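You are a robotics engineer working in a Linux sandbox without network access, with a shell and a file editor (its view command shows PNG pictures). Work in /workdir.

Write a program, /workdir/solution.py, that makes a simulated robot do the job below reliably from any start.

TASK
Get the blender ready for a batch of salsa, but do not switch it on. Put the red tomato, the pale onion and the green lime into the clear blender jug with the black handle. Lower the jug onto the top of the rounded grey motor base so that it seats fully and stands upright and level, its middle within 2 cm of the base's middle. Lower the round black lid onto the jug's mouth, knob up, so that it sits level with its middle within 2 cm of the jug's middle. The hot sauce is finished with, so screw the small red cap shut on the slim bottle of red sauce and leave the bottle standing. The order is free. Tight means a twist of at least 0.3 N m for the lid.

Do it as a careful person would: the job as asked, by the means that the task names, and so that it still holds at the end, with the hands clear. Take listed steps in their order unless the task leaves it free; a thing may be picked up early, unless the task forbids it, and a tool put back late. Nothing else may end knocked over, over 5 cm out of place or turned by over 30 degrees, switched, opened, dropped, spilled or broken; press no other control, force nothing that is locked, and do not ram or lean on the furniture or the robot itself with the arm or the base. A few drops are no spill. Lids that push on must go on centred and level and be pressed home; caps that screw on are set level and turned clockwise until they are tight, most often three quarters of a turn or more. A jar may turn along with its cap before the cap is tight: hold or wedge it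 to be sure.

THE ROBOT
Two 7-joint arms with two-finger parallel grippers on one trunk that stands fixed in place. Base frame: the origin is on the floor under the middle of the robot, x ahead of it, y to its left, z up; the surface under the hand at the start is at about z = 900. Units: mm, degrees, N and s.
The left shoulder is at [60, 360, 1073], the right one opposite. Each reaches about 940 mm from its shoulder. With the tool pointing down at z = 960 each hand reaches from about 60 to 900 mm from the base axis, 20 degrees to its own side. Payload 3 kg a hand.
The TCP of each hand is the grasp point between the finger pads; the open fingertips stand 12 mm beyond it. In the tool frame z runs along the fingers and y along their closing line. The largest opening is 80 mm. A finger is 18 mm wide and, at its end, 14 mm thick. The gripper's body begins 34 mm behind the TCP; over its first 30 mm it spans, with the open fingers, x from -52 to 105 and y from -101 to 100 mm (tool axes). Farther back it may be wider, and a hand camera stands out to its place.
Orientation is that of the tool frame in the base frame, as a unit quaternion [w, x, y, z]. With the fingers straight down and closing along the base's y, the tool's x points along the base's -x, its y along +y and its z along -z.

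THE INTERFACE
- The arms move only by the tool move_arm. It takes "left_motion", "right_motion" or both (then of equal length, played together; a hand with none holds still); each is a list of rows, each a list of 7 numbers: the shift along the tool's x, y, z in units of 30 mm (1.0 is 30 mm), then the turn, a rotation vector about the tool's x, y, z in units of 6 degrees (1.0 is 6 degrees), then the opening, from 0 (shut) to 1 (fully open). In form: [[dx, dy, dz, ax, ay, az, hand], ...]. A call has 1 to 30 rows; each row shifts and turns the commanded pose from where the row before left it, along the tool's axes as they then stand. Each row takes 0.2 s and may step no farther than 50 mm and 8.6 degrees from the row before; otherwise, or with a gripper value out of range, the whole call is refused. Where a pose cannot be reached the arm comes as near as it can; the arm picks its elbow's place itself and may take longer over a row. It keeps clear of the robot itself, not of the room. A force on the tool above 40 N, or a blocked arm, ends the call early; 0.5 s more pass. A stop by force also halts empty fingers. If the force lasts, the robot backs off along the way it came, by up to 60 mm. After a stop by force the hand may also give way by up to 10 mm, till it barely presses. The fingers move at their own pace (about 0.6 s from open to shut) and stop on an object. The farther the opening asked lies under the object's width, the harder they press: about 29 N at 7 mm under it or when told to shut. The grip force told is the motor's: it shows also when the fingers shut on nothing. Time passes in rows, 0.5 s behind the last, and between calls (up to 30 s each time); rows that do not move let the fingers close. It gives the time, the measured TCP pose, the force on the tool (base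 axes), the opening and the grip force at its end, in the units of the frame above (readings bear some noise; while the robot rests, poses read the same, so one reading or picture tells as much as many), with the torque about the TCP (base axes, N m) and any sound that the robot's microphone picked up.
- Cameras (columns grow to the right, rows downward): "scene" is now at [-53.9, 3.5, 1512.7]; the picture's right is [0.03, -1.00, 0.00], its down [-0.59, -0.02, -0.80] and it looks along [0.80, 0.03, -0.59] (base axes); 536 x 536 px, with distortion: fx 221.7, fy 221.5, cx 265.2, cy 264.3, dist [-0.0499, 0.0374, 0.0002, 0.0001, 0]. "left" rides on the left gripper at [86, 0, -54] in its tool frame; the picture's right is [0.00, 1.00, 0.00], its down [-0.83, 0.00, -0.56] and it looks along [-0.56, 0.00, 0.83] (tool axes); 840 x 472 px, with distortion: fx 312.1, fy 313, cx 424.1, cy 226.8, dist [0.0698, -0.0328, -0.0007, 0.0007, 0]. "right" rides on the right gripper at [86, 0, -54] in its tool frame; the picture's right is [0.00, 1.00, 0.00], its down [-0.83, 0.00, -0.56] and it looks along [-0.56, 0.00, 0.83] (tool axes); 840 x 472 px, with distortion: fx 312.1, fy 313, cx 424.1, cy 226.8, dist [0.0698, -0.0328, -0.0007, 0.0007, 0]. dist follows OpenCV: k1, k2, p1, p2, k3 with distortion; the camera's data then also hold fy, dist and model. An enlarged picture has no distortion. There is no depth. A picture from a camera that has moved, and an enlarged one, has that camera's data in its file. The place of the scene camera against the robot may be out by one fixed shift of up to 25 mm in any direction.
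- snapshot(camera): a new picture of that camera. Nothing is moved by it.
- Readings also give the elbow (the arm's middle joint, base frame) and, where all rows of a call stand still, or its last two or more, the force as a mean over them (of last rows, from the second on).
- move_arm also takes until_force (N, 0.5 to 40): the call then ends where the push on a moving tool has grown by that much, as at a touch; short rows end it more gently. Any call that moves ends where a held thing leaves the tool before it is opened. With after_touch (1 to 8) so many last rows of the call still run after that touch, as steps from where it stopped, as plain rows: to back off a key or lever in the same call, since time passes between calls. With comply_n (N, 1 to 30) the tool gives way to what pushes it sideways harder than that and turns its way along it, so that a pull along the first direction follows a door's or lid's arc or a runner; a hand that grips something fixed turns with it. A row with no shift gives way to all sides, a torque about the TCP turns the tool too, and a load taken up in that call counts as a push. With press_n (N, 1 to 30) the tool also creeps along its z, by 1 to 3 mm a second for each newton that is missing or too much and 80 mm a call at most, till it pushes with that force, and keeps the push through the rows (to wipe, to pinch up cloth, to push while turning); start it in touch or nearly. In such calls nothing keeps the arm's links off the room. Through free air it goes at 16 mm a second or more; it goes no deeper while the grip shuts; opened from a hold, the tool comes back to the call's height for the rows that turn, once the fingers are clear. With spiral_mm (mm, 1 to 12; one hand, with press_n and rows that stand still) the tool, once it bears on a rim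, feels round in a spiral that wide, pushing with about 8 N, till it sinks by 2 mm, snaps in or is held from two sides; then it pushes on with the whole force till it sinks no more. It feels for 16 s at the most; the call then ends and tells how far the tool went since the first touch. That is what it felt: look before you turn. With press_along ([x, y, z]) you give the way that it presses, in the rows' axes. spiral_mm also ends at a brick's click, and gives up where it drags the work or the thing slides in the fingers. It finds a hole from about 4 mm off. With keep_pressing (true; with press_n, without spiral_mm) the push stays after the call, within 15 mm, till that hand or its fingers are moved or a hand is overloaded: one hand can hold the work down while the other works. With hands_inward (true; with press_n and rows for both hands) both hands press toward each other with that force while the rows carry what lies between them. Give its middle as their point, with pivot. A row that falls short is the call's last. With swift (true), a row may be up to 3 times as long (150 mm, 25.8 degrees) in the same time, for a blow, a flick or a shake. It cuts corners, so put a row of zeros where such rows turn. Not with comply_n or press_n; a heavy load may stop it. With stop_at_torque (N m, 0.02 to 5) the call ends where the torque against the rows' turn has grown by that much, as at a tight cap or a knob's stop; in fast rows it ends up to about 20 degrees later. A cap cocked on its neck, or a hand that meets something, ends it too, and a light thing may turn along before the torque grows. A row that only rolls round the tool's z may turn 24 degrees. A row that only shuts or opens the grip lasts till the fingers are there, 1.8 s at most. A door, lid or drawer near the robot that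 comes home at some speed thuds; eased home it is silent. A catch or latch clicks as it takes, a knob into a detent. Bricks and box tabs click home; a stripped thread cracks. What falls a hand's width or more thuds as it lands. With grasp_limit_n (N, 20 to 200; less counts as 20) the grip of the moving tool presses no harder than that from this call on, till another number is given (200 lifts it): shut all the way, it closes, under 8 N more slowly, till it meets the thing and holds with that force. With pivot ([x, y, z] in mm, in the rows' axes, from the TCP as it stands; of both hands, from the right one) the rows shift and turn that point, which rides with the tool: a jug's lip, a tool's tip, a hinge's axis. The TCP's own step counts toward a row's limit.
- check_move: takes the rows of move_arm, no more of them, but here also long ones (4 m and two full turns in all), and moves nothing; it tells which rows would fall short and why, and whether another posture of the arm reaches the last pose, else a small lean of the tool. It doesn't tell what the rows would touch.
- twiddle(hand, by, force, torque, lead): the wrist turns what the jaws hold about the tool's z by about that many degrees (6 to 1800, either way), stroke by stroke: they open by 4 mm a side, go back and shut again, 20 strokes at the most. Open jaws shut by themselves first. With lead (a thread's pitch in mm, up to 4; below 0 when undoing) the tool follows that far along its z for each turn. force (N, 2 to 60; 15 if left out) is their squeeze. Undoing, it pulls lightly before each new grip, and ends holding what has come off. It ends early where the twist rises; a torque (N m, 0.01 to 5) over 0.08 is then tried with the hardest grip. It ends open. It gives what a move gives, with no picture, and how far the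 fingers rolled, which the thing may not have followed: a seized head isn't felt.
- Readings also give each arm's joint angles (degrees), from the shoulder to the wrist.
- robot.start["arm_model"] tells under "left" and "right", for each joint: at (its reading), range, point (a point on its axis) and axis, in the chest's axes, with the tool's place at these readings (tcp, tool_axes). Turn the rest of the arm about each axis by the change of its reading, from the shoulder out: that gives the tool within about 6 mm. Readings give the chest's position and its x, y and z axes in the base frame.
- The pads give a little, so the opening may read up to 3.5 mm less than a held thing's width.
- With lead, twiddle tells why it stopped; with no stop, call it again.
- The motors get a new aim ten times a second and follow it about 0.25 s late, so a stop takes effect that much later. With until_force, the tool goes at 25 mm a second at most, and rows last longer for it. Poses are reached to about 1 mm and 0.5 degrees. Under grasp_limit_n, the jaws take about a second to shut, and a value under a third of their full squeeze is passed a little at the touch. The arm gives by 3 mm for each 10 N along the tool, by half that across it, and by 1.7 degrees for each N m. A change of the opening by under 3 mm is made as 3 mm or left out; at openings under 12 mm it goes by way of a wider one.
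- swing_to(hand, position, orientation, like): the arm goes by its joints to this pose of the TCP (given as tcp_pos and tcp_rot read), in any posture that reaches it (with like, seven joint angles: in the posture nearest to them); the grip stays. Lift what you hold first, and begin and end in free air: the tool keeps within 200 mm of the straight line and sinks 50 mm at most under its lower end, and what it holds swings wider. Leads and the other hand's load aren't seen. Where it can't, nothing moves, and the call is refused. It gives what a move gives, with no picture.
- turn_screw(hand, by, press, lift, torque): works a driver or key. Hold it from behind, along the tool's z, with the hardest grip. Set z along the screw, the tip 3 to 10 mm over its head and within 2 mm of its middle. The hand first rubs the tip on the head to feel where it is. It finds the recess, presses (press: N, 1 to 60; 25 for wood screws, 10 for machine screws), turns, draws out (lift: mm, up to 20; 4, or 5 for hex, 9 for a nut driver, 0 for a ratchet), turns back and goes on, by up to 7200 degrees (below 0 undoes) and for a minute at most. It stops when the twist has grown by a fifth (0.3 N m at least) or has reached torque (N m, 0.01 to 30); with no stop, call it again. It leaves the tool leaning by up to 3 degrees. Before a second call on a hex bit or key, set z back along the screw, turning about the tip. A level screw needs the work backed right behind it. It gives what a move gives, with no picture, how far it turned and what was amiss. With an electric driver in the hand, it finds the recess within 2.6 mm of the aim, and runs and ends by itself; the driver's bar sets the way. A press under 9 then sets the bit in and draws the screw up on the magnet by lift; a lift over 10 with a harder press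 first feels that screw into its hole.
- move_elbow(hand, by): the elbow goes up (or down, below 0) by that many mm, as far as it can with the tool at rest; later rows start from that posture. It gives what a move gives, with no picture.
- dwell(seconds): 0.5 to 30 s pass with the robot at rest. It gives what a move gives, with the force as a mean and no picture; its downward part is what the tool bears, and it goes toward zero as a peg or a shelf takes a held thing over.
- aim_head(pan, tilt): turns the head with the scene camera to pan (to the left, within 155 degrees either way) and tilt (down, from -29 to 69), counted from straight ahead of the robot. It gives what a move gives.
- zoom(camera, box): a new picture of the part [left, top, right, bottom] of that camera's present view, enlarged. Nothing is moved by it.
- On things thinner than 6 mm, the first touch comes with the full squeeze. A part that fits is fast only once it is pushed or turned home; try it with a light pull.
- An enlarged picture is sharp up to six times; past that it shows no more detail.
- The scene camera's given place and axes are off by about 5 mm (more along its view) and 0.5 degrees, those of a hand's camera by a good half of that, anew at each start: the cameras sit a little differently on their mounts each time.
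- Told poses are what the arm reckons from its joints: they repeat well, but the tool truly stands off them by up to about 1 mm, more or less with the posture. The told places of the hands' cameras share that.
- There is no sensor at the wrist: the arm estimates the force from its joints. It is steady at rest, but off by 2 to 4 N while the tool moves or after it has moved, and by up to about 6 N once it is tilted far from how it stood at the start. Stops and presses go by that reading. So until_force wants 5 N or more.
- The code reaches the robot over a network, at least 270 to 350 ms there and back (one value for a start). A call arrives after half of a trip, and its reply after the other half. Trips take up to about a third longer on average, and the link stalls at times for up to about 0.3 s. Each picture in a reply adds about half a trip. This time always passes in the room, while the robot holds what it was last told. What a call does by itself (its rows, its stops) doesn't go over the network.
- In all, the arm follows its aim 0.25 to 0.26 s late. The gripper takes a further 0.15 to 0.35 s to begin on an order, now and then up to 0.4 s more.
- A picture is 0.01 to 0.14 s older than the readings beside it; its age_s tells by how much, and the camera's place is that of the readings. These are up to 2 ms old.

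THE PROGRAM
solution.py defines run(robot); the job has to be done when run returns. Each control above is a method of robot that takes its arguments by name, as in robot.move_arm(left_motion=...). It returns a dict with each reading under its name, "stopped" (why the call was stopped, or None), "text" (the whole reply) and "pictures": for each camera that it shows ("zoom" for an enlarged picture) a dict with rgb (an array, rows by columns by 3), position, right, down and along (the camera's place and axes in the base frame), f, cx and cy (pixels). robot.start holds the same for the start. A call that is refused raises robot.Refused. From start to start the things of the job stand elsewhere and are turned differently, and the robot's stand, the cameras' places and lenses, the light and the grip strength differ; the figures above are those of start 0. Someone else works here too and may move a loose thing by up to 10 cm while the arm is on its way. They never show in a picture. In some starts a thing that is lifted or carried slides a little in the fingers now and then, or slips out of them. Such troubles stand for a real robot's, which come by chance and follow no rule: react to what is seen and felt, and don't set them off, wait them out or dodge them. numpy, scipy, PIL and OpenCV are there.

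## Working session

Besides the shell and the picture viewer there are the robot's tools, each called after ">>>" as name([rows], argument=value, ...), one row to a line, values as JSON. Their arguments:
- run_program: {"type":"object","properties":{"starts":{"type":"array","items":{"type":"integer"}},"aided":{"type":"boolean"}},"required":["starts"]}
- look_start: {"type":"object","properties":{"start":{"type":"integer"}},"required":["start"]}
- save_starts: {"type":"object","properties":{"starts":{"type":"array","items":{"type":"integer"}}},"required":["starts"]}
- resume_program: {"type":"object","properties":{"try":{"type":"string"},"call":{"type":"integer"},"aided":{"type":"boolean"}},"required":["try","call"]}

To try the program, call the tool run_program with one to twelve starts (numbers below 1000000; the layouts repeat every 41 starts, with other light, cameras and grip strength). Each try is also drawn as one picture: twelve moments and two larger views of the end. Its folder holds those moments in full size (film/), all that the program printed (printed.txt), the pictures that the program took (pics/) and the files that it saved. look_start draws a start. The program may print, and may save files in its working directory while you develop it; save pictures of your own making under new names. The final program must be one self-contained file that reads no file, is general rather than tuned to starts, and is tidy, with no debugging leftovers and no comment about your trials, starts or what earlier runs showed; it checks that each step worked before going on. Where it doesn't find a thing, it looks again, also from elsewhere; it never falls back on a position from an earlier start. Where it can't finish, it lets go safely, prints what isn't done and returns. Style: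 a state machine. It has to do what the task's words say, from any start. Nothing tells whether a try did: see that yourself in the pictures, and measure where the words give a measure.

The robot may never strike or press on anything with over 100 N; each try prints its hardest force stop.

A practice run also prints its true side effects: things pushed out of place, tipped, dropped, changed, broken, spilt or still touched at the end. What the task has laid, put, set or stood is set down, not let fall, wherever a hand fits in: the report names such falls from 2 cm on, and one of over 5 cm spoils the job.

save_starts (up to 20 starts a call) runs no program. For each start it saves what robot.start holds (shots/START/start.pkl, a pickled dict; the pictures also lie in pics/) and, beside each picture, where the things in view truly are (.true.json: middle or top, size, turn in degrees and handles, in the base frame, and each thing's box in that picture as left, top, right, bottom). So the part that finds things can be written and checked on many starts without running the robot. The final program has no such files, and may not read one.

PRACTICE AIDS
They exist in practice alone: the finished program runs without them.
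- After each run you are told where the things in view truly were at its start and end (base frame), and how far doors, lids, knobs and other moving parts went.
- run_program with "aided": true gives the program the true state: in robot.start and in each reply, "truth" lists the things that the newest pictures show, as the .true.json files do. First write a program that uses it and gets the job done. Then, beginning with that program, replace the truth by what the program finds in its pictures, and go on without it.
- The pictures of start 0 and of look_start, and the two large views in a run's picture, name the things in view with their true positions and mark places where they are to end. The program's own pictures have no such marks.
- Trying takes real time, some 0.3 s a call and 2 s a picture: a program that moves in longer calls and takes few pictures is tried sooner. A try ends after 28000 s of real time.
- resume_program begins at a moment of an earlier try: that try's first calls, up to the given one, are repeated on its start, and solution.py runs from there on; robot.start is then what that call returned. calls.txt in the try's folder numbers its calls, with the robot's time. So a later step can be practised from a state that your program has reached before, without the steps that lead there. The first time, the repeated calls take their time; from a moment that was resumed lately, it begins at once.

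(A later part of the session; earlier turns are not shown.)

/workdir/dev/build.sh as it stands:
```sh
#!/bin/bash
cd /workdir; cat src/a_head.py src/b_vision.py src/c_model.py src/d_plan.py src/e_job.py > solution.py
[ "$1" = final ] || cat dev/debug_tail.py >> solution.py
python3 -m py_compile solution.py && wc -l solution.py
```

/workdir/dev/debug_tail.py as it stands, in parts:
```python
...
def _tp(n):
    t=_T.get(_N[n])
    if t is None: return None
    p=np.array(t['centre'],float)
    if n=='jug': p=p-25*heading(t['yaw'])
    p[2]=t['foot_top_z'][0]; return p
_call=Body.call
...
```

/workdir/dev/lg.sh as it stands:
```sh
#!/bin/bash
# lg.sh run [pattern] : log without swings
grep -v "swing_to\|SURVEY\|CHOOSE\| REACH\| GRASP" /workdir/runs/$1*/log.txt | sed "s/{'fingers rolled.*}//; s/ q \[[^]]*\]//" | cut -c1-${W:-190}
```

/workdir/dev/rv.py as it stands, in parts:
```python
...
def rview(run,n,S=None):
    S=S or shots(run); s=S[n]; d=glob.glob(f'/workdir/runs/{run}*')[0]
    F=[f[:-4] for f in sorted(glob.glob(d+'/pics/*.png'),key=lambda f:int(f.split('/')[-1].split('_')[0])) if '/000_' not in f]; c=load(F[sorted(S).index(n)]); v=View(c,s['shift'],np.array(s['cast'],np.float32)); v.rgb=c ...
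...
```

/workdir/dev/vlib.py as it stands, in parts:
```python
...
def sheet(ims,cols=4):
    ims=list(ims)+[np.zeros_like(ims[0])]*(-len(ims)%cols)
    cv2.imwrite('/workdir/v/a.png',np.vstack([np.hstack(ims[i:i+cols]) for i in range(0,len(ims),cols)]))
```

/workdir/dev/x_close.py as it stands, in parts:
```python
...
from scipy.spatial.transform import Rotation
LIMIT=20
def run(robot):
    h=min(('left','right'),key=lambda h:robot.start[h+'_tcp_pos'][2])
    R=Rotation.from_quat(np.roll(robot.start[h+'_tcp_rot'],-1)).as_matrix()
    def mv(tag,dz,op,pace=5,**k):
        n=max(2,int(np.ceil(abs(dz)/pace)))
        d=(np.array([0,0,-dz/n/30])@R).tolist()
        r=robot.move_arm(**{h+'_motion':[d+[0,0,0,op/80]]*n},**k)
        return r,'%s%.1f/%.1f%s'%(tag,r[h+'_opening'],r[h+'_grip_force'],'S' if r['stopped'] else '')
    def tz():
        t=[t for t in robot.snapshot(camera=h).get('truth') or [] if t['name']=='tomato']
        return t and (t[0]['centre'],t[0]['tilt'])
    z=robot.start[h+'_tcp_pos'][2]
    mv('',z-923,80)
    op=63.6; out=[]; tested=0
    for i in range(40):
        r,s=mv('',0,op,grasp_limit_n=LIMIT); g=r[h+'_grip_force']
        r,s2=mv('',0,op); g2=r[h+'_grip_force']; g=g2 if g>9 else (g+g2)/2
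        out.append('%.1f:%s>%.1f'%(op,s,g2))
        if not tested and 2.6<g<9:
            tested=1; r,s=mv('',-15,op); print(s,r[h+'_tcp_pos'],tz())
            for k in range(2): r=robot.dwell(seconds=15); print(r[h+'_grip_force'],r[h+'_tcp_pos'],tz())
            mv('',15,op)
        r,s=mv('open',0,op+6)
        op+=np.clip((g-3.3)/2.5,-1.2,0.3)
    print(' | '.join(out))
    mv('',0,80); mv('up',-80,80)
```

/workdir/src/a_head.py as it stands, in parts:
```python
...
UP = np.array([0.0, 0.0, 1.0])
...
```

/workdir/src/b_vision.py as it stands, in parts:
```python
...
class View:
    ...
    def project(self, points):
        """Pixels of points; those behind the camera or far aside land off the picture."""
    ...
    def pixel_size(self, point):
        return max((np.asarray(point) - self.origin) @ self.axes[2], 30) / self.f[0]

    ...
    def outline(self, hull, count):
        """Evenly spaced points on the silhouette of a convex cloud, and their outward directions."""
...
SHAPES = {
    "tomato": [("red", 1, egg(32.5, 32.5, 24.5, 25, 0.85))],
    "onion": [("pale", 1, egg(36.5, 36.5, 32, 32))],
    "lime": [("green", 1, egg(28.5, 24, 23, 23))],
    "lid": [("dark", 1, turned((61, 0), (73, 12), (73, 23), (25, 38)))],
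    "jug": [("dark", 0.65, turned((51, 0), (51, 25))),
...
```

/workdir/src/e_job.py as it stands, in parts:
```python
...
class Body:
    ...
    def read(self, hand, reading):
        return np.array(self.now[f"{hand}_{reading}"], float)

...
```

>>> resume_program(try="020_start5", call=87, aided=true)

```text
start 5: the program ran to its end; ended at 404 s after 130 calls; force stops 0; side effects: none; picture: runs/033_start5/film.png
truly, at the start (base frame, mm): tomato middle [402.0, -164.0, 925.0], turned -137.0 degrees; blender jug middle [865.0, 87.0, 1003.0], turned -90.0 degrees; onion middle [438.0, 109.0, 939.0], turned 127.0 degrees; lime middle [401.0, -26.0, 923.0], turned -130.0 degrees; blender middle [660.0, 100.0, 975.0], turned -9.0 degrees; blender lid middle [462.0, 276.0, 919.0], turned 77.0 degrees; hot sauce bottle middle [530.0, -223.0, 991.0], turned -3.0 degrees; blender drive middle [660.0, 100.0, 1046.0], turned to -0.6 degrees (shut 0.0, open 180.0); microwave time dial middle [433.0, 411.0, 1057.0], turned to 0.0 degrees (shut 0.0, open 330.0); blender speed dial middle [645.0, 9.0, 985.0], turned to 0.0 degrees (shut 0.0, open 120.0)
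truly, at the end (base frame, mm): tomato middle [402.0, -166.0, 925.0], turned -135.0 degrees; blender jug middle [660.0, 75.0, 1153.0], turned -89.0 degrees; onion middle [637.0, 100.0, 1119.0], turned 22.0 degrees; lime middle [697.0, 96.0, 1137.0], turned 115.0 degrees; blender middle [660.0, 100.0, 975.0], turned -9.0 degrees; blender lid middle [462.0, 276.0, 919.0], turned 77.0 degrees; hot sauce bottle middle [530.0, -223.0, 991.0], turned -3.0 degrees; blender speed dial middle [645.0, 9.0, 985.0], turned to 0.0 degrees (shut 0.0, open 120.0); lid middle [700.0, -200.0, 909.0], turned -90.0 degrees
truly, parts that move: blender drive turns from 0 (shut) to 180 (open) degrees: -0.6 at the start, -0.6 to -0.6 on the way, -0.6 at the end; microwave time dial turns from 0 (shut) to 330 (open) degrees: 0 at the start, 0 to 0 on the way, 0 at the end; blender speed dial turns from 0 (shut) to 120 (open) degrees: 0 at the start, 0 to 0 on the way, 0 at the end
63.1/4.1 [401.0, -164.3, 938.4] ([402.0, -164.0, 940.0], 0)
4.0 [401.0, -164.3, 938.1] ([402.0, -164.0, 940.0], 0)
4.2 [401.0, -164.3, 938.1] ([402.0, -164.0, 940.0], 0)
63.6:63.1/4.2S>4.6 | 63.9:63.6/2.6S>3.0 | 63.7:63.5/3.1S>3.7 | 63.7:63.5/2.6S>3.2 | 63.6:63.5/2.7S>3.6 | 63.5:63.8/2.0>2.4 | 63.1:63.6/2.8>2.5 | 62.8:62.5/5.0S>4.8 | 63.1:62.5/4.9S>5.1 | 63.4:63.1/3.9S>3.7 | 63.6:63.5/3.5S>3.0 | 63.6:63.5/3.3S>3.2 | 63.6:63.5/3.0S>3.1 | 63.5:62.9/4.6S>4.5 | 63.8:63.5/2.9S>2.7 | 63.6:63.5/3.7S>3.2 | 63.6:63.5/2.8S>3.4 | 63.6:63.5/2.9S>2.9 | 63.4:62.9/4.6S>4.6 | 63.7:63.5/3.0S>3.1 | 63.6:63.5/3.0S>2.5 | 63.4:58.0/18.1S>0.1 | 62.2:62.3/0.1>0.1 | 61.0:59.7/3.4>3.6 | 61.1:62.7/0.1>0.0 | 59.9:60.0/2.4>2.5 | 59.5:59.9/2.9>3.3 | 59.4:59.1/4.6S>4.8 | 59.7:59.7/3.7S>4.1 | 60.0:59.7/3.6S>3.5 | 60.1:59.7/2.9S>3.5 | 60.0:59.7/2.8S>3.3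 | 59.9:59.7/3.6S>3.5 | 60.0:59.7/3.0S>3.7 | 60.1:59.7/3.6S>3.3 | 60.1:60.4/1.5>2.4 | 59.6:60.0/2.8>2.8 | 59.4:59.9/3.1>2.6 | 59.2:59.1/4.8S>5.0 | 59.5:59.1/5.2S>5.2
```

```bash
cd /workdir; sed -e 's/tested=0/tested=1/; s/(g-3.3)/(g-4.0)/; s/range(40)/range(36)/' dev/x_close.py > solution.py
```

```text
(no output)
```

>>> resume_program(try="025_start0", call=88)

```text
start 0: the program ran to its end; ended at 353 s after 111 calls; force stops 0; side effects: none; picture: runs/034_start0/film.png
truly, at the start (base frame, mm): tomato middle [522.0, -209.0, 925.0], turned 128.0 degrees; blender jug middle [663.0, 152.0, 1003.0], turned -90.0 degrees; onion middle [499.0, 9.0, 939.0], turned -109.0 degrees; lime middle [491.0, -109.0, 923.0], turned -28.0 degrees; blender middle [706.0, -102.0, 975.0], turned -101.0 degrees; blender lid middle [495.0, 204.0, 919.0], turned 97.0 degrees; hot sauce bottle middle [815.0, -246.0, 991.0], turned 56.0 degrees; microwave time dial middle [483.0, 362.0, 1057.0], turned to 0.0 degrees (shut 0.0, open 330.0)
truly, at the end (base frame, mm): tomato middle [522.0, -210.0, 925.0], turned 127.0 degrees; blender jug middle [682.0, -114.0, 1153.0], turned -144.0 degrees; onion middle [685.0, -114.0, 1121.0], turned -22.0 degrees; lime middle [734.0, -81.0, 1132.0], turned 122.0 degrees; blender middle [706.0, -102.0, 975.0], turned -101.0 degrees; blender lid middle [495.0, 204.0, 919.0], turned 97.0 degrees; hot sauce bottle middle [815.0, -246.0, 991.0], turned 56.0 degrees; blender speed dial middle [615.0, -85.0, 985.0], turned to 0.0 degrees (shut 0.0, open 120.0); lid middle [750.0, -250.0, 909.0], turned -90.0 degrees; microwave time dial middle [483.0, 362.0, 1057.0], turned to 0.0 degrees (shut 0.0, open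 330.0); tea towel middle [650.0, -628.0, 903.0], its own corners [[472.0, -532.0, 901.0], [474.0, -537.0, 903.0], [481.0, -535.0, 904.0], [486.0, -535.0, 906.0]], 27% lying open
truly, parts that move: microwave time dial turns from 0 (shut) to 330 (open) degrees: 0 at the start, 0 to 0 on the way, 0 at the end; blender speed dial turns from 0 (shut) to 120 (open) degrees: 0 at the start, 0 to 0 on the way, 0 at the end
63.6:64.0/2.1>2.2 | 62.9:58.8/16.0S>1.8 | 62.0:62.5/2.0>1.5 | 61.1:61.8/3.1>3.3 | 60.8:61.8/3.4>2.6 | 60.4:61.4/4.2>4.4 | 60.5:61.4/4.1>3.0 | 60.3:61.0/4.8>4.4 | 60.5:61.4/4.2>4.1 | 60.6:61.4/4.4>3.7 | 60.6:61.8/3.5>3.1 | 60.3:61.0/4.3>4.3 | 60.5:61.4/3.8>4.3 | 60.5:61.8/4.1>3.9 | 60.5:61.0/2.6S>3.9 | 60.2:57.4/18.9S>1.4 | 59.1:59.9/3.0>3.2 | 58.8:59.9/3.0>3.2 | 58.4:59.6/4.5>4.4 | 58.6:59.6/3.5>4.1 | 58.5:59.9/3.5>3.2 | 58.3:59.2/4.5>4.7 | 58.5:59.6/2.9>3.6 | 58.2:59.2/4.5>4.5 | 58.4:59.6/3.6>3.6 | 58.2:59.2/4.6>4.6 | 58.5:59.6/4.2>3.7 | 58.5:59.6/3.5>3.6 | 58.3:59.2/4.2>4.3 | 58.4:59.6/4.1>4.0 | 58.4:59.6/3.2>3.5 | 58.1:59.2/3.9>4.3 | 58.2:59.6/3.5>4.1 | 58.1:59.2/4.6>4.2 | 58.3:59.6/3.8>3.5 | 58.1:58.8/4.9>5.0
```

>>> resume_program(try="025_start9", call=95)

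```text
start 9: the program ran to its end; ended at 389 s after 111 calls; force stops 0; side effects: tomato broken; picture: runs/035_start9/film.png
truly, at the start (base frame, mm): tomato middle [520.0, -314.0, 925.0], turned 90.0 degrees; blender jug middle [681.0, 138.0, 1003.0], turned -90.0 degrees; onion middle [429.0, -55.0, 939.0], turned -81.0 degrees; lime middle [446.0, -176.0, 923.0], turned -168.0 degrees; blender middle [615.0, -158.0, 975.0], turned -74.0 degrees; blender lid middle [525.0, 137.0, 919.0], turned 1.0 degrees; hot sauce bottle middle [597.0, -316.0, 991.0], turned 61.0 degrees; microwave time dial middle [433.0, 311.0, 1057.0], turned to 0.0 degrees (shut 0.0, open 330.0); blender drive middle [615.0, -158.0, 1046.0], turned to -0.0 degrees (shut 0.0, open 180.0); blender speed dial middle [526.0, -184.0, 985.0], turned to 0.0 degrees (shut 0.0, open 120.0); microwave start button middle [442.0, 289.0, 949.0], slid to -0.0 (shut 0.0, open 2.0)
truly, at the end (base frame, mm): tomato middle [517.0, -314.0, 925.0], turned 91.0 degrees; blender jug middle [592.0, -168.0, 1153.0], turned -163.0 degrees; onion middle [625.0, -178.0, 1119.0], turned 134.0 degrees; lime middle [597.0, -127.0, 1131.0], turned 6.0 degrees; blender middle [615.0, -158.0, 975.0], turned -74.0 degrees; blender lid middle [525.0, 137.0, 919.0], turned 1.0 degrees; hot sauce bottle middle [597.0, -316.0, 991.0], turned 61.0 degrees; blender speed dial middle [526.0, -184.0, 985.0], turned to 0.0 degrees (shut 0.0, open 120.0); lid middle [700.0, -300.0, 909.0], turned -90.0 degrees; microwave time dial middle [433.0, 311.0, 1057.0], turned to 0.0 degrees (shut 0.0, open 330.0); tea towel middle [600.0, -678.0, 903.0], its own corners [[422.0, -582.0, 901.0],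 [424.0, -587.0, 903.0], [431.0, -585.0, 904.0], [435.0, -585.0, 906.0]], 27% lying open; blender cord middle [908.0, -175.0, 927.0]; microwave door middle [458.0, 556.0, 1051.0], turned to 0.0 degrees (shut 0.0, open 100.0)
truly, parts that move: microwave time dial turns from 0 (shut) to 330 (open) degrees: 0 at the start, 0 to 0 on the way, 0 at the end; blender drive turns from 0 (shut) to 180 (open) degrees: -0 at the start, -0 to -0 on the way, -0 at the end; blender speed dial turns from 0 (shut) to 120 (open) degrees: 0 at the start, 0 to 0 on the way, 0 at the end; microwave start button slides from 0 (shut) to 2 (open) mm: -0 at the start, -0 to -0 on the way, -0 at the end; microwave door turns from 0 (shut) to 100 (open) degrees: 0 at the start, 0 to 0 on the way, 0 at the end
63.6:62.4/2.9>2.8 | 63.1:63.6/0.0>0.1 | 61.9:58.1/17.8S>1.9 | 61.1:57.7/18.2S>2.2 | 60.4:56.9/18.5S>2.0 | 59.6:56.2/19.5S>1.9 | 58.7:58.9/4.1S>4.3 | 58.8:55.4/19.2S>1.9 | 58.0:58.5/3.5>3.8 | 57.8:58.5/3.1>2.8 | 57.4:57.3/28.9S>2.9 | 57.0:53.8/19.2S>2.8 | 56.5:53.4/20.4S>0.9 | 55.3:56.6/4.2>4.0 | 55.3:52.6/21.0S>20.6 | 55.6:56.2/2.3>2.4 | 55.0:52.3/21.0S>20.4 | 55.3:55.8/2.9>3.2 | 54.9:55.8/3.6>3.3 | 54.7:52.3/21.5S>20.4 | 55.0:55.4/3.2>4.0 | 54.8:55.4/3.3>3.4 | 54.6:55.4/3.4>3.0 | 54.2:51.9/21.0S>20.7 | 54.5:51.9/20.8S>23.8 | 54.8:51.9/20.1S>2.9 | 54.4:51.9/21.1S>20.9 | 54.7:51.9/20.8S>20.4 | 55.0:55.0/3.9>3.4 | 54.9:51.9/20.3S>1.9 | 54.0:55.0/4.6>4.1 | 54.2:55.0/3.7>3.6 | 54.0:51.5/21.8S>21.0 | 54.3:54.6/4.3>3.9 | 54.4:51.5/20.9S>3.7 | 54.2:55.0/3.3>3.6
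```

```bash
cd /workdir; sed -e 's/tested=0/tested=1/; s/op+=np.clip((g-3.3)\/2.5,-1.2,0.3)/op+=-1.0 if g<1 else -0.5 if g<2.3 else 0.2 if 3.2<g<9 else 0/; s/range(40)/range(30)/; s/LIMIT=20/LIMIT=200/; s/op=63.6/op=63.8/' dev/x_close.py > solution.py
```

```text
(no output)
```

>>> resume_program(try="025_start9", call=95)

```text
start 9: the program ran to its end; ended at 357 s after 93 calls; force stops 0; side effects: none; picture: runs/036_start9/film.png
truly, at the start (base frame, mm): tomato middle [520.0, -314.0, 925.0], turned 90.0 degrees; blender jug middle [681.0, 138.0, 1003.0], turned -90.0 degrees; onion middle [429.0, -55.0, 939.0], turned -81.0 degrees; lime middle [446.0, -176.0, 923.0], turned -168.0 degrees; blender middle [615.0, -158.0, 975.0], turned -74.0 degrees; blender lid middle [525.0, 137.0, 919.0], turned 1.0 degrees; hot sauce bottle middle [597.0, -316.0, 991.0], turned 61.0 degrees; microwave time dial middle [433.0, 311.0, 1057.0], turned to 0.0 degrees (shut 0.0, open 330.0); blender drive middle [615.0, -158.0, 1046.0], turned to -0.0 degrees (shut 0.0, open 180.0); blender speed dial middle [526.0, -184.0, 985.0], turned to 0.0 degrees (shut 0.0, open 120.0); microwave start button middle [442.0, 289.0, 949.0], slid to -0.0 (shut 0.0, open 2.0)
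truly, at the end (base frame, mm): tomato middle [518.0, -315.0, 925.0], turned 90.0 degrees; blender jug middle [592.0, -168.0, 1153.0], turned -163.0 degrees; onion middle [625.0, -178.0, 1119.0], turned 134.0 degrees; lime middle [597.0, -127.0, 1131.0], turned 6.0 degrees; blender middle [615.0, -158.0, 975.0], turned -74.0 degrees; blender lid middle [525.0, 137.0, 919.0], turned 1.0 degrees; hot sauce bottle middle [597.0, -316.0, 991.0], turned 61.0 degrees; blender speed dial middle [526.0, -184.0, 985.0], turned to 0.0 degrees (shut 0.0, open 120.0); lid middle [700.0, -300.0, 909.0], turned -90.0 degrees; microwave time dial middle [433.0, 311.0, 1057.0], turned to 0.0 degrees (shut 0.0, open 330.0); tea towel middle [600.0, -678.0, 903.0], its own corners [[422.0, -582.0, 901.0], [424.0, -587.0, 903.0], [431.0, -585.0, 904.0], [435.0, -585.0, 906.0]], 27% lying open; blender cord middle [908.0, -175.0, 927.0]; microwave door middle [458.0, 556.0, 1051.0], turned to 0.0 degrees (shut 0.0, open 100.0)
truly, parts that move: microwave time dial turns from 0 (shut) to 330 (open) degrees: 0 at the start, 0 to 0 on the way, 0 at the end; blender drive turns from 0 (shut) to 180 (open) degrees: -0 at the start, -0 to -0 on the way, -0 at the end; blender speed dial turns from 0 (shut) to 120 (open) degrees: 0 at the start, 0 to 0 on the way, 0 at the end; microwave start button slides from 0 (shut) to 2 (open) mm: -0 at the start, -0 to -0 on the way, -0 at the end; microwave door turns from 0 (shut) to 100 (open) degrees: 0 at the start, 0 to 0 on the way, 0 at the end
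63.8:62.8/2.8>2.8 | 63.8:64.0/0.8>0.9 | 62.8:63.2/0.3>0.6 | 61.8:62.0/2.4>1.7 | 61.3:62.0/2.0>2.6 | 61.3:62.0/2.3>2.4 | 61.3:62.0/3.2>2.4 | 61.3:61.6/2.7>3.0 | 61.3:61.6/3.5>3.3 | 61.5:61.6/2.7S>3.0 | 61.5:61.6/2.8>3.1 | 61.5:61.2/3.6S>3.6 | 61.7:62.0/2.2>2.5 | 61.7:61.6/3.1S>3.2 | 61.7:62.4/2.4>2.1 | 61.2:57.3/17.8S>1.6 | 60.7:61.2/1.8>1.6 | 60.2:56.6/18.8S>2.2 | 59.7:60.1/3.5>3.2 | 59.9:59.7/4.3S>3.7 | 60.1:60.1/3.1S>3.1 | 60.1:60.1/3.0S>3.0 | 60.1:60.8/1.9>2.5 | 59.6:59.7/3.6S>3.0 | 59.8:60.5/2.0>2.9 | 59.8:60.5/2.5>2.4 | 59.8:60.1/3.1>2.6 | 59.8:56.2/17.6S>1.9 | 59.3:60.1/2.0>2.1 | 58.8:58.9/5.0S>4.1
```

```bash
cd /workdir; sed -i 's/LIMIT=200/LIMIT=20/' solution.py
```

```text
(no output)
```

>>> resume_program(try="025_start9", call=95)

```text
start 9: the program ran to its end; ended at 359 s after 93 calls; force stops 0; side effects: tomato broken; picture: runs/037_start9/film.png
truly, at the start (base frame, mm): tomato middle [520.0, -314.0, 925.0], turned 90.0 degrees; blender jug middle [681.0, 138.0, 1003.0], turned -90.0 degrees; onion middle [429.0, -55.0, 939.0], turned -81.0 degrees; lime middle [446.0, -176.0, 923.0], turned -168.0 degrees; blender middle [615.0, -158.0, 975.0], turned -74.0 degrees; blender lid middle [525.0, 137.0, 919.0], turned 1.0 degrees; hot sauce bottle middle [597.0, -316.0, 991.0], turned 61.0 degrees; microwave time dial middle [433.0, 311.0, 1057.0], turned to 0.0 degrees (shut 0.0, open 330.0); blender drive middle [615.0, -158.0, 1046.0], turned to -0.0 degrees (shut 0.0, open 180.0); blender speed dial middle [526.0, -184.0, 985.0], turned to 0.0 degrees (shut 0.0, open 120.0); microwave start button middle [442.0, 289.0, 949.0], slid to -0.0 (shut 0.0, open 2.0)
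truly, at the end (base frame, mm): tomato middle [518.0, -313.0, 925.0], turned 90.0 degrees; blender jug middle [592.0, -168.0, 1153.0], turned -163.0 degrees; onion middle [625.0, -178.0, 1119.0], turned 134.0 degrees; lime middle [597.0, -127.0, 1131.0], turned 6.0 degrees; blender middle [615.0, -158.0, 975.0], turned -74.0 degrees; blender lid middle [525.0, 137.0, 919.0], turned 1.0 degrees; hot sauce bottle middle [597.0, -316.0, 991.0], turned 61.0 degrees; blender speed dial middle [526.0, -184.0, 985.0], turned to 0.0 degrees (shut 0.0, open 120.0); lid middle [700.0, -300.0, 909.0], turned -90.0 degrees; microwave time dial middle [433.0, 311.0, 1057.0], turned to 0.0 degrees (shut 0.0, open 330.0); tea towel middle [600.0, -678.0, 903.0], its own corners [[422.0, -582.0, 901.0], [424.0, -587.0, 903.0], [431.0, -585.0, 904.0], [435.0, -585.0, 906.0]], 27% lying open; blender cord middle [908.0, -175.0, 927.0]; microwave door middle [458.0, 556.0, 1051.0], turned to 0.0 degrees (shut 0.0, open 100.0)
truly, parts that move: microwave time dial turns from 0 (shut) to 330 (open) degrees: 0 at the start, 0 to 0 on the way, 0 at the end; blender drive turns from 0 (shut) to 180 (open) degrees: -0 at the start, -0 to -0 on the way, -0 at the end; blender speed dial turns from 0 (shut) to 120 (open) degrees: 0 at the start, 0 to 0 on the way, 0 at the end; microwave start button slides from 0 (shut) to 2 (open) mm: -0 at the start, -0 to -0 on the way, -0 at the end; microwave door turns from 0 (shut) to 100 (open) degrees: 0 at the start, 0 to 0 on the way, 0 at the end
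63.8:62.4/2.9>2.8 | 63.8:64.0/0.8>1.0 | 62.8:58.9/16.8S>1.9 | 62.3:62.8/2.3>1.7 | 61.8:62.4/2.6>1.8 | 61.3:61.6/3.7>3.9 | 61.5:57.7/18.1S>1.6 | 61.0:61.6/2.0>2.2 | 60.5:56.9/19.3S>0.0 | 59.5:59.7/4.6>4.1 | 59.7:59.7/3.7>3.6 | 59.9:60.5/2.3>2.2 | 59.4:56.2/19.2S>19.1 | 59.4:55.8/18.3S>19.5 | 59.4:55.8/18.6S>2.2 | 58.9:58.9/3.1S>3.2 | 58.9:55.4/18.3S>1.7 | 58.4:58.5/3.0>3.3 | 58.4:55.0/18.9S>1.9 | 57.9:54.6/19.5S>1.8 | 57.4:54.2/18.9S>3.0 | 57.4:58.1/2.8>2.9 | 57.4:57.7/2.9>2.6 | 57.4:57.7/2.3>2.4 | 57.4:57.7/3.5>3.1 | 57.6:57.3/3.2S>3.5 | 57.8:58.1/1.9>2.2 | 57.3:57.3/3.7>3.8 | 57.5:57.7/2.9>3.2 | 57.5:57.3/3.8S>3.4
```

```bash
cd /workdir; grep -h "TROUBLE" runs/025_start*/log.txt | cut -c12-100 | sort | uniq -c; for s in 0 6 7 8 9 10; do grep -h "SEE bottle side\|SEE cap on" runs/025_start$s/log.txt | sed 's/at \[[^]]*\]//' | cut -c12-110 | sed "s/^/$s/"; done; grep -h "SEARCH base" runs/025*/log.txt runs/020*/log.txt | cut -c12-90
```

```text
      1 TROUBLE carry the bottle is not in the hand
      2 TROUBLE carry the motor base has moved
      5 TROUBLE carry the tomato is not in the hand
      1 TROUBLE reach the bottle has moved
      1 TROUBLE reach the bottle is not where it was expected
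      1 TROUBLE reach the jug is not where it was expected
      1 TROUBLE seat the cap did not find its seat
0  SEE bottle side 0.58  moved [ -2.9 -18.4   0. ] err [ -1.7 -17.1   0. ] tilt 0
0  SEE bottle side 0.44  moved [ 4.9 -2.1  0. ] err [1.1 1.7 0. ] tilt 0
0  SEE bottle side 0.48  moved [-0.3 -1.3  0. ] err [0.8 0.4 0. ] tilt 0
0  SEE bottle side 0.43  moved [0. 0. 0.] err [0.8 0.4 0. ] tilt 0
0  SEE cap on 0.79  moved [-0.5  0.3  0. ] err [-0.7  0.7  0. ] tilt 0
0  SEE cap on 0.78  moved [ 0.3 -0.3  0. ] err [-0.4  0.4  0. ] tilt 0
0  SEE cap on 0.73  moved [ 0.  -0.2  0. ] err [-0.4  0.2  0. ] tilt 0
0  SEE cap on 0.71  moved [0.7 1.7 0. ] err [1.3 1.8 0. ] tilt 0
0  SEE cap on 0.76  moved [-1.6 -1.8  0. ] err [-0.2 -1.   0. ] tilt 0
0  SEE cap on 0.64  moved [0.8 2.6 0. ] err [0.5 1.6 0. ] tilt 0
0  SEE cap on 0.75  moved [1.3 6.9 0. ] err [1.9 8.5 0. ] tilt 0
0  SEE cap on 0.78  moved [-2.1 -9.3  0. ] err [-0.2 -0.8  0. ] tilt 0
0  SEE cap on 0.64  moved [0.3 0.5 0. ] err [ 0.1 -0.3  0. ] tilt 0
0  SEE cap on 0.61  moved [2.4 4.4 0. ] err [2.5 4.1 0. ] tilt 0
0  SEE cap on 0.67  moved [ 0.4 -1.9  0. ] err [ 0.  -0.6  0. ] tilt 0
6  SEE bottle side 0.61  moved [-1.6  2.3  0. ] err [-0.9  1.8  0. ] tilt 0
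6  SEE bottle side 0.55  moved [0.5 0.  0. ] err [-0.4  1.8  0. ] tilt 0
6  SEE bottle side 0.47  moved [-0.4 -0.2  0. ] err [-0.8  1.6  0. ] tilt 0
6  SEE cap on 0.84  moved [ 1.  -0.8  0. ] err [0.2 0.8 0. ] tilt 0
6  SEE cap on 0.86  moved [ 0.  -0.5  0. ] err [0.2 0.3 0. ] tilt 0
6  SEE cap on 0.86  moved [0.  0.2 0. ] err [0.2 0.5 0. ] tilt 0
6  SEE cap on 0.82  moved [-0.9  0.   0. ] err [-1.7  3.5  0. ] tilt 2
7  SEE bottle side 0.61  moved [ 0.3 -1.8  0. ] err [0.1 0.7 0. ] tilt 0
7  SEE bottle side 0.60  moved [0.  0.5 0. ] err [0.1 1.2 0. ] tilt 0
7  SEE bottle side 0.60  moved [-0.2  0.4  0. ] err [-0.2  1.6  0. ] tilt 0
7  SEE cap on 0.80  moved [-0.8 -2.1  0. ] err [-0.9 -0.4  0. ] tilt 0
7  SEE cap on 0.80  moved [ 0.  -0.3  0. ] err [-0.9 -0.7  0. ] tilt 0
7  SEE cap on 0.77  moved [0.  0.2 0. ] err [-0.9 -0.5  0. ] tilt 0
7  SEE cap on 0.78  moved [-0.2  0.7  0. ] err [-1.1  0.3  0. ] tilt 0
7  SEE cap on 0.77  moved [-0.8  0.3  0. ] err [-1.9 -0.5  0. ] tilt 0
7  SEE cap on 0.63  moved [0.8 0.3 0. ] err [-1.1 -0.2  0. ] tilt 0
7  SEE cap on 0.60  moved [1.8 0.  0. ] err [ 0.6 -0.2  0. ] tilt 0
7  SEE cap on 0.73  moved [0.  1.1 0. ] err [-1.3 -0.4  0. ] tilt 0
8  SEE bottle side 0.49  moved [-2.6  2.3  0. ] err [-2.6  3.5  0. ] tilt 0
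8  SEE bottle side 0.44  moved [ 0.3 -1.   0. ] err [-2.3  2.5  0. ] tilt 0
8  SEE bottle side 0.35  moved [ 0.  -0.7  0. ] err [-2.3  1.8  0. ] tilt 0
8  SEE cap on 0.78  moved [ 0.3 -1.6  0. ] err [-0.1  1.3  0. ] tilt 0
8  SEE cap on 0.77  moved [0.  0.3 0. ] err [-0.1  1.5  0. ] tilt 0
8  SEE cap on 0.77  moved [0.  0.2 0. ] err [-0.1  1.7  0. ] tilt 0
8  SEE cap on 0.81  moved [ 0.9 -1.9  0. ] err [-0.1 -0.1  0. ] tilt 0
8  SEE cap on 0.74  moved [0.  0.8 0. ] err [-0.1  0.7  0. ] tilt 0
8  SEE cap on 0.63  moved [0.3 0.3 0. ] err [0.1 0.9 0. ] tilt 0
8  SEE cap on 0.54  moved [-1.1  0.4  0. ] err [-1.   1.4  0. ] tilt 0
8  SEE cap on 0.71  moved [0.4 0.  0. ] err [ 0.8 -0.2  0. ] tilt 0
9  SEE bottle side 0.60  moved [0.5 1.3 0. ] err [0.9 1.8 0. ] tilt 0
9  SEE bottle side 0.60  moved [ 0. -1.  0.] err [0.9 0.7 0. ] tilt 0
9  SEE bottle side 0.57  moved [0.2 0.7 0. ] err [1.1 1.4 0. ] tilt 0
9  SEE cap on 0.80  moved [-0.5 -0.5  0. ] err [-1.4  0.9  0. ] tilt 0
9  SEE cap on 0.77  moved [ 0.  -0.5  0. ] err [-0.4  0.4  0. ] tilt 0
9  SEE cap on 0.72  moved [0.2 0.  0. ] err [-0.2  0.4  0. ] tilt 0
9  SEE cap on 0.69  moved [1.1 1.9 0. ] err [-0.1  1.2  0. ] tilt 0
9  SEE cap on 0.75  moved [ 0.5 -1.6  0. ] err [ 0.4 -0.3  0. ] tilt 0
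9  SEE cap on 0.61  moved [ 0.3 -1.   0. ] err [ 0.7 -1.4  0. ] tilt 0
9  SEE cap on 0.78  moved [-0.7  0.9  0. ] err [ 0.  -0.5  0. ] tilt 0
9  SEE cap on 0.70  moved [0.7 0.  0. ] err [ 1.2 -0.4  0. ] tilt 0
10  SEE bottle side 0.54  moved [-5.7  1.   0. ] err [-5.1 -0.1  0. ] tilt 0
10  SEE bottle side 0.50  moved [1.6 0.3 0. ] err [-3.5  0.1  0. ] tilt 0
10  SEE bottle side 0.45  moved [0.7 0.  0. ] err [-2.9  0.1  0. ] tilt 0
10  SEE cap on 0.84  moved [2.3 1.  0. ] err [-0.5  0.2  0. ] tilt 0
10  SEE cap on 0.86  moved [0.5 0.  0. ] err [-0.   0.2  0. ] tilt 0
10  SEE cap on 0.85  moved [0.  0.2 0. ] err [-0.   0.4  0. ] tilt 0
10  SEE cap on 0.79  moved [-0.4  0.4  0. ] err [-0.4  0.8  0. ] tilt 1
10  SEE cap on 0.63  moved [-0.5 -3.4  0. ] err [ 0.1 -1.6  0. ] tilt 0
10  SEE cap on 0.59  moved [-0.3  0.3  0. ] err [-0.2 -1.4  0. ] tilt 0
10  SEE cap on 0.74  moved [-1.1  0.2  0. ] err [-1.3 -1.1  0. ] tilt 0
10  SEE cap on 0.68  moved [0.7 0.7 0. ] err [ 0.3 -1.2  0. ] tilt 0
  SEARCH base 4 0.88 [701.8 -98.7 900. ] true [ 706. -102.  900.]
  SEARCH base 1 0.49 [ 646.7 -222.6  900. ] true [ 706. -102.  900.]
  SEARCH base 1 0.56 [588.2 -45.  900. ] true [ 706. -102.  900.]
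  SEARCH base 4 0.89 [ 667.8 -141.5  900. ] true [ 670. -140.  900.]
  SEARCH base 1 0.65 [686.5 -14.7 900. ] true [ 670. -140.  900.]
  SEARCH base 1 0.59 [ 725.  -148.8  900. ] true [ 670. -140.  900.]
  SEARCH base 4 0.88 [ 757.2 -132.3  900. ] true [ 754. -132.  900.]
  SEARCH base 1 0.62 [690.3 -50.  900. ] true [ 754. -132.  900.]
  SEARCH base 1 0.70 [701. -15. 900.] true [ 754. -132.  900.]
  SEARCH base 1 0.92 [ 757.2 -131.5  900. ] true [ 754. -132.  900.]
  SEARCH base 1 0.54 [ 799. -158.  900.] true [ 754. -132.  900.]
  SEARCH base 4 0.89 [641.5 -57.3 900. ] true [644. -57. 900.]
  SEARCH base 1 0.63 [686.  -36.3 900. ] true [644. -57. 900.]
  SEARCH base 4 0.67 [818.7 -93.5 900. ] true [821. -92. 900.]
  SEARCH base 1 0.94 [821.3 -92.8 900. ] true [821. -92. 900.]
  SEARCH base 1 0.65 [699.7 -91.  900. ] true [821. -92. 900.]
  SEARCH base 4 0.65 [ 612.3 -158.3  900. ] true [ 615. -158.  900.]
  SEARCH base 1 0.93 [ 613.7 -158.8  900. ] true [ 615. -158.  900.]
  SEARCH base 1 0.56 [616.2 -97.  900. ] true [ 615. -158.  900.]
  SEARCH base 1 0.62 [ 664.  -168.5  900. ] true [ 615. -158.  900.]
  SEARCH base 4 0.88 [701.8 -98.9 900. ] true [ 706. -102.  900.]
  SEARCH base 1 0.52 [ 645.4 -223.   900. ] true [ 706. -102.  900.]
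  SEARCH base 1 0.89 [698.5 -94.4 900. ] true [ 706. -102.  900.]
  SEARCH base 4 0.92 [618.5 -91.5 900. ] true [620. -90. 900.]
  SEARCH base 4 0.81 [643.2 -18.3 900. ] true [643. -15. 900.]
  SEARCH base 4 0.89 [723.5 -58.7 900. ] true [726. -57. 900.]
  SEARCH base 1 0.44 [ 799.7 -112.2  900. ] true [726. -57. 900.]
  SEARCH base 4 0.91 [657.5  99.2 900. ] true [660. 100. 900.]
```

```bash
cd /workdir; for s in 0 6 7 8 9 10; do echo "== $s"; W=200 dev/lg.sh 025_start$s | awk '/PLAN .* cap ->/{p=1; print $5,$6,$7,$8,$11,$12; n=0} /PLAN/&&!/cap ->/{p=0} p&&/SEE/{print} p&&/SEAT/{s=1} p&&s&&/move_arm/{n++} p&&/RELEASE|RECOVER/{if(s)print "moves",n; s=0}' | sed 's/at \[[^]]*\]//' | cut -c1-120 | sed 's/^ *[0-9]* *[0-9.]* *SEE//'; done
```

```text
== 0
cap -> bottle right lean -25.0
 cap top 0.84  moved [ 3.1 -1.3  0. ] err [0.1 0.5 0. ] tilt 0
 cap top 0.84  moved [ 0.  -0.5  0. ] err [ 0.1 -0.1  0. ] tilt 0
 cap top 0.81  moved [-0.2  0.   0. ] err [-0.1 -0.1  0. ] tilt 0
 slide cap 0.84 drop 1.0 belief err [-0.5 -0.3  0.4] tilt 0
 slide cap 0.82 drop 1.5 belief err [-0.  -0.2  0.7] tilt 1
 slide cap 0.83 drop 2.0 belief err [ 0.6 -0.4  0.8] tilt 0
 neck 0.60  moved [1.2 0.3 0. ] err [0.2 1.4 0. ] tilt 0
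moves 5
 cap top 0.85  moved [ 0.  -2.2  0. ] err [ 0.4 -2.3  1. ] tilt 0
== 6
cap -> bottle right lean 25.0
 cap top 0.84  moved [-2.9  0.8  0. ] err [-0.2  0.6  0. ] tilt 0
 cap top 0.86  moved [ 0.  -0.3  0. ] err [-0.2  0.4  0. ] tilt 0
 cap top 0.84  moved [0. 0. 0.] err [-0.2  0.4  0. ] tilt 0
 slide cap 0.82 drop 0.0 belief err [ 0.1  1.3 -0.8] tilt 0
 slide cap 0.85 drop -0.5 belief err [ 0.1  0.6 -1.4] tilt 0
 slide cap 0.84 drop -2.0 belief err [-0.5  2.1 -0.9] tilt 0
 neck 0.35  moved [-0.8  0.2  0. ] err [-0.3  0.5  0. ] tilt 0
moves 2
 cap top 0.87  moved [-1.1  1.1  0. ] err [-0.4  0.6  1. ] tilt 0
== 7
cap -> bottle right lean -25.0
 cap top 0.82  moved [4.4 1.  0. ] err [ 0.1 -0.1  0. ] tilt 0
 cap top 0.79  moved [ 0.  -0.3  0. ] err [ 0.1 -0.4  0. ] tilt 0
 cap top 0.66  moved [-0.2  0.4  0. ] err [-0.1  0.1  0. ] tilt 0
 slide cap 0.76 drop 1.0 belief err [ 0.2  0.  -0.7] tilt 0
 slide cap 0.77 drop 0.5 belief err [ 0.8  0.2 -0.4] tilt 0
 slide cap 0.77 drop 0.5 belief err [ 0.8 -0.6 -0.6] tilt 0
 neck 0.60  moved [ 0.2 -0.5  0. ] err [-1.2  0.5  0. ] tilt 0
moves 8
 cap top 0.80  moved [ 0.7 -1.9  0. ] err [ 1.3 -0.7  1. ] tilt 0
== 8
cap -> bottle right lean -12.0
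 cap top 0.82  moved [7.  0.5 0. ] err [0.5 0.2 0. ] tilt 0
 cap top 0.81  moved [0.3 0.  0. ] err [0.8 0.2 0. ] tilt 0
 cap top 0.80  moved [ 0.  -1.1  0. ] err [ 0.8 -0.9  0. ] tilt 0
 slide cap 0.82 drop -1.0 belief err [ 0.1 -1.  -1. ] tilt 1
 slide cap 0.78 drop -1.0 belief err [-0.4 -0.7 -0.6] tilt 1
 slide cap 0.77 drop 0.5 belief err [ 0.5 -0.6  0.9] tilt 1
 neck 0.54  moved [1.5 0.3 0. ] err [0.  0.2 0. ] tilt 0
moves 2
 cap top 0.74  moved [ 0.4 -1.1  0. ] err [0.4 0.1 1. ] tilt 0
== 9
cap -> bottle right lean -25.0
 cap top 0.83  moved [1.  1.8 0. ] err [1.  0.5 0. ] tilt 0
 cap top 0.82  moved [ 1.3 -2.6  0. ] err [ 2.3 -2.1  0. ] tilt 0
 cap top 0.66  moved [0.  0.2 0. ] err [ 2.3 -1.9  0. ] tilt 0
 slide cap 0.77 drop 1.0 belief err [ 2.  -2.3 -0.4] tilt 1
 slide cap 0.73 drop 1.0 belief err [ 1.1 -3.4 -0.1] tilt 1
 slide cap 0.76 drop 1.5 belief err [ 2.7 -3.1  0.3] tilt 0
 slide cap 0.75 drop 1.0 belief err [ 1.6 -3.2  0.2] tilt 1
 neck 0.57  moved [0.3 1.3 0. ] err [0.7 0.8 0. ] tilt 0
moves 57
cap -> bottle right lean -25.0
 cap top 0.83  moved [-2.1  0.   0. ] err [1.1 0.6 0. ] tilt 0
 cap top 0.82  moved [ 0.8 -1.8  0. ] err [ 1.9 -1.2  0. ] tilt 0
 cap top 0.68  moved [ 0.2 -0.7  0. ] err [ 2.1 -1.9  0. ] tilt 0
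 slide cap 0.79 drop 1.0 belief err [ 0.7 -1.4 -0.2] tilt 1
 slide cap 0.80 drop 0.0 belief err [ 1.7 -2.2 -1.3] tilt 1
 slide cap 0.75 drop 1.5 belief err [ 1.9 -2.2 -0.1] tilt 0
 slide cap 0.76 drop 1.0 belief err [ 1.1 -0.9 -0.7] tilt 0
 neck 0.58  moved [-0.3  0.7  0. ] err [0.4 1.5 0. ] tilt 0
moves 5
 cap top 0.79  moved [ 3.7 -0.4  0. ] err [ 3.3 -1.3  1. ] tilt 0
== 10
cap -> bottle right lean -12.0
 cap top 0.79  moved [-1.6 -3.1  0. ] err [-0.9 -0.8  0. ] tilt 0
 cap top 0.80  moved [ 0.  -0.3  0. ] err [-0.9 -1.   0. ] tilt 0
 cap top 0.78  moved [ 1.3 -2.2  0. ] err [ 0.4 -3.3  0. ] tilt 0
 slide cap 0.80 drop 1.0 belief err [-0.1 -1.   0.3] tilt 0
 slide cap 0.75 drop 0.5 belief err [-0.3 -0.4  0.3] tilt 1
 slide cap 0.75 drop 1.0 belief err [-0.5 -0.7  0.1] tilt 0
 neck 0.49  moved [-0.5 -1.2  0. ] err [-0.4 -1.2  0. ] tilt 0
moves 2
 cap top 0.70  moved [-1.1 -0.7  0. ] err [-0.5 -1.9  1. ] tilt 0
```

```bash
cd /workdir; grep -n "SEE cap top\|SEE neck" runs/025_start9/log.txt | head -5 | cut -c1-60;  grep -n "SEE cap top" runs/025_start10/log.txt | head -3 | cut -c1-60; cat dev/rv.py; sed -n 1,40p dev/j6.py
```

```text
265:182  385.3   SEE cap top 0.83 at [ 701.  -299.5  900. ] 
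267:184  389.3   SEE cap top 0.82 at [ 702.3 -302.1  900. ] 
269:186  391.8   SEE cap top 0.66 at [ 702.3 -301.9  900. ] 
282:196  408.7   SEE neck 0.57 at [412.7  42.8 900. ] moved 
363:271  518.3   SEE cap top 0.83 at [ 702.1 -298.4  900. ] 
55: 31   96.0   SEE cap top 0.79 at [ 749.1 -300.8  900. ] m
57: 33   99.9   SEE cap top 0.80 at [ 749.1 -301.   900. ] m
59: 35  102.4   SEE cap top 0.78 at [ 750.4 -303.3  900. ] m
exec(open('/workdir/dev/vlib.py').read())
import glob
def shots(run): return {int(k):v for k,v in json.load(open(glob.glob(f'/workdir/runs/{run}*')[0]+'/shots.json')).items()}
def rview(run,n,S=None):
    S=S or shots(run); s=S[n]; d=glob.glob(f'/workdir/runs/{run}*')[0]
    F=[f[:-4] for f in sorted(glob.glob(d+'/pics/*.png'),key=lambda f:int(f.split('/')[-1].split('_')[0])) if '/000_' not in f]; c=load(F[sorted(S).index(n)]); v=View(c,s['shift'],np.array(s['cast'],np.float32)); v.rgb=c['rgb']; v.T=s['truth']; v.s=s; return v
def draw(v,name,place,yaw,col=(0,255,255),im=None):
    im=v.rgb[...,::-1].copy() if im is None else im
    for c,w,cl in (SHAPES[name] if isinstance(name,str) else name):
        P,_=v.outline(place+cl@spin(UP,yaw).T,48)
        for u in v.project(P): cv2.circle(im,(int(round(u[0])),int(round(u[1]))),1,col,-1)
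    return im
if __name__=='__main__':
    run,name=sys.argv[1:3]; ims=[]
    for n in map(int,sys.argv[3:]):
        v=rview(run,n); p=true_place(v.T,name)
        im=v.rgb[...,::-1].copy() if p is None else draw(v,name,p,v.T[NAMES[name]]['yaw'])
        cv2.putText(im,str(n),(5,20),0,.7,(0,255,255),2); ims.append(im)
    sheet(ims,2)
exec(open('/workdir/dev/rv.py').read().split("if __name__")[0])
import re
def collect(runs,pat):
    out=[]
    for run in runs:
        S=shots(run); log=open(glob.glob(f'/workdir/runs/{run}*')[0]+'/log.txt').read()
        for n in sorted(set(int(m) for m in re.findall(r'^ *(\d+) +\S+ +'+pat,log,re.M))):
            if 'blender jug' in S[n]['truth']: v=rview(run,n,S); v.tag=f'{run}:{n}'; out.append(v)
    return out
def tint(v,blur):
    k=('tint',blur)
    if k not in v._maps:
        r,g,b=cv2.split(v.log); v._maps[k]=cv2.GaussianBlur((g+b)/2-r,(0,0),blur)
    return v._maps[k]
if __name__=='__main__':
    V=collect(['019_start0','019_start1','019_start3'],'SEE jug rim')
    V=[v for v in V if any(k in v.T and v.T[k]['centre'][2]>950 and norm(flat(np.array(v.T[k]['centre'])-true_place(v.T,'jug')))<55 for k in FRUITS)]
    print(len(V))
    c=heading(np.arange(0,360,3.)); R=np.arange(58,76,0.5)
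    prof={k:[] for k in('align','dim','tint')}
    for v in V:
        p=true_place(v.T,'jug')+205*UP; P=p+R[:,None,None]*c
        a,s=v.alignment(P,1); prof['align'].append(a/np.maximum(s,.5))
        for k,im,sc in (('dim',v.map('dim',1.5),1),('tint',tint(v,2),100)):
            d=v.sample(im,P-1.2*c)-v.sample(im,P+1.2*c); prof[k].append(np.nanmean(np.tanh(d*sc),1))
    print('R    ',R[::2])
    for k,x in prof.items(): print(k,(100*np.mean(x,0)).round().astype(int)[::2], 'peak r',R[np.argmax(x,1)])
```

```bash
cd /workdir; dev/build.sh >/dev/null; cat > dev/c9.py <<'EOF'
exec(open('/workdir/dev/rv.py').read().split("if __name__")[0])
ims=[]
for run,n in (('025_start9',182),('025_start9',184),('025_start9',186),('025_start10',33),('025_start10',35),('025_start9',196)):
    v=rview(run,n); t=v.T['lid']; p=np.array(t['centre'],float); p[2]=t['foot_top_z'][0]
    u=v.project(p+9*UP); r=int(26/v.pixel_size(p)); x0,y0=int(u[0])-r,int(u[1])-r
    M=np.array([[400/(2*r),0,-x0*400/(2*r)],[0,400/(2*r),-y0*400/(2*r)]])
    im=cv2.warpAffine(v.rgb[...,::-1].copy(),M,(400,400),flags=cv2.INTER_CUBIC)
    P,_=v.outline(p+SHAPES['cap'][0][2],48)
    for q in v.project(P): cv2.circle(im,tuple(int(round(a)) for a in M@[*q,1]),2,(0,255,255),-1)
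    cv2.putText(im,f'{run}:{n}',(5,20),0,.6,(0,255,255),2); ims.append(im)
cv2.imwrite('/workdir/v/a.png',np.vstack([np.hstack(ims[:3]),np.hstack(ims[3:])]))
EOF
python3 dev/c9.py
```

```text
(no output)
```

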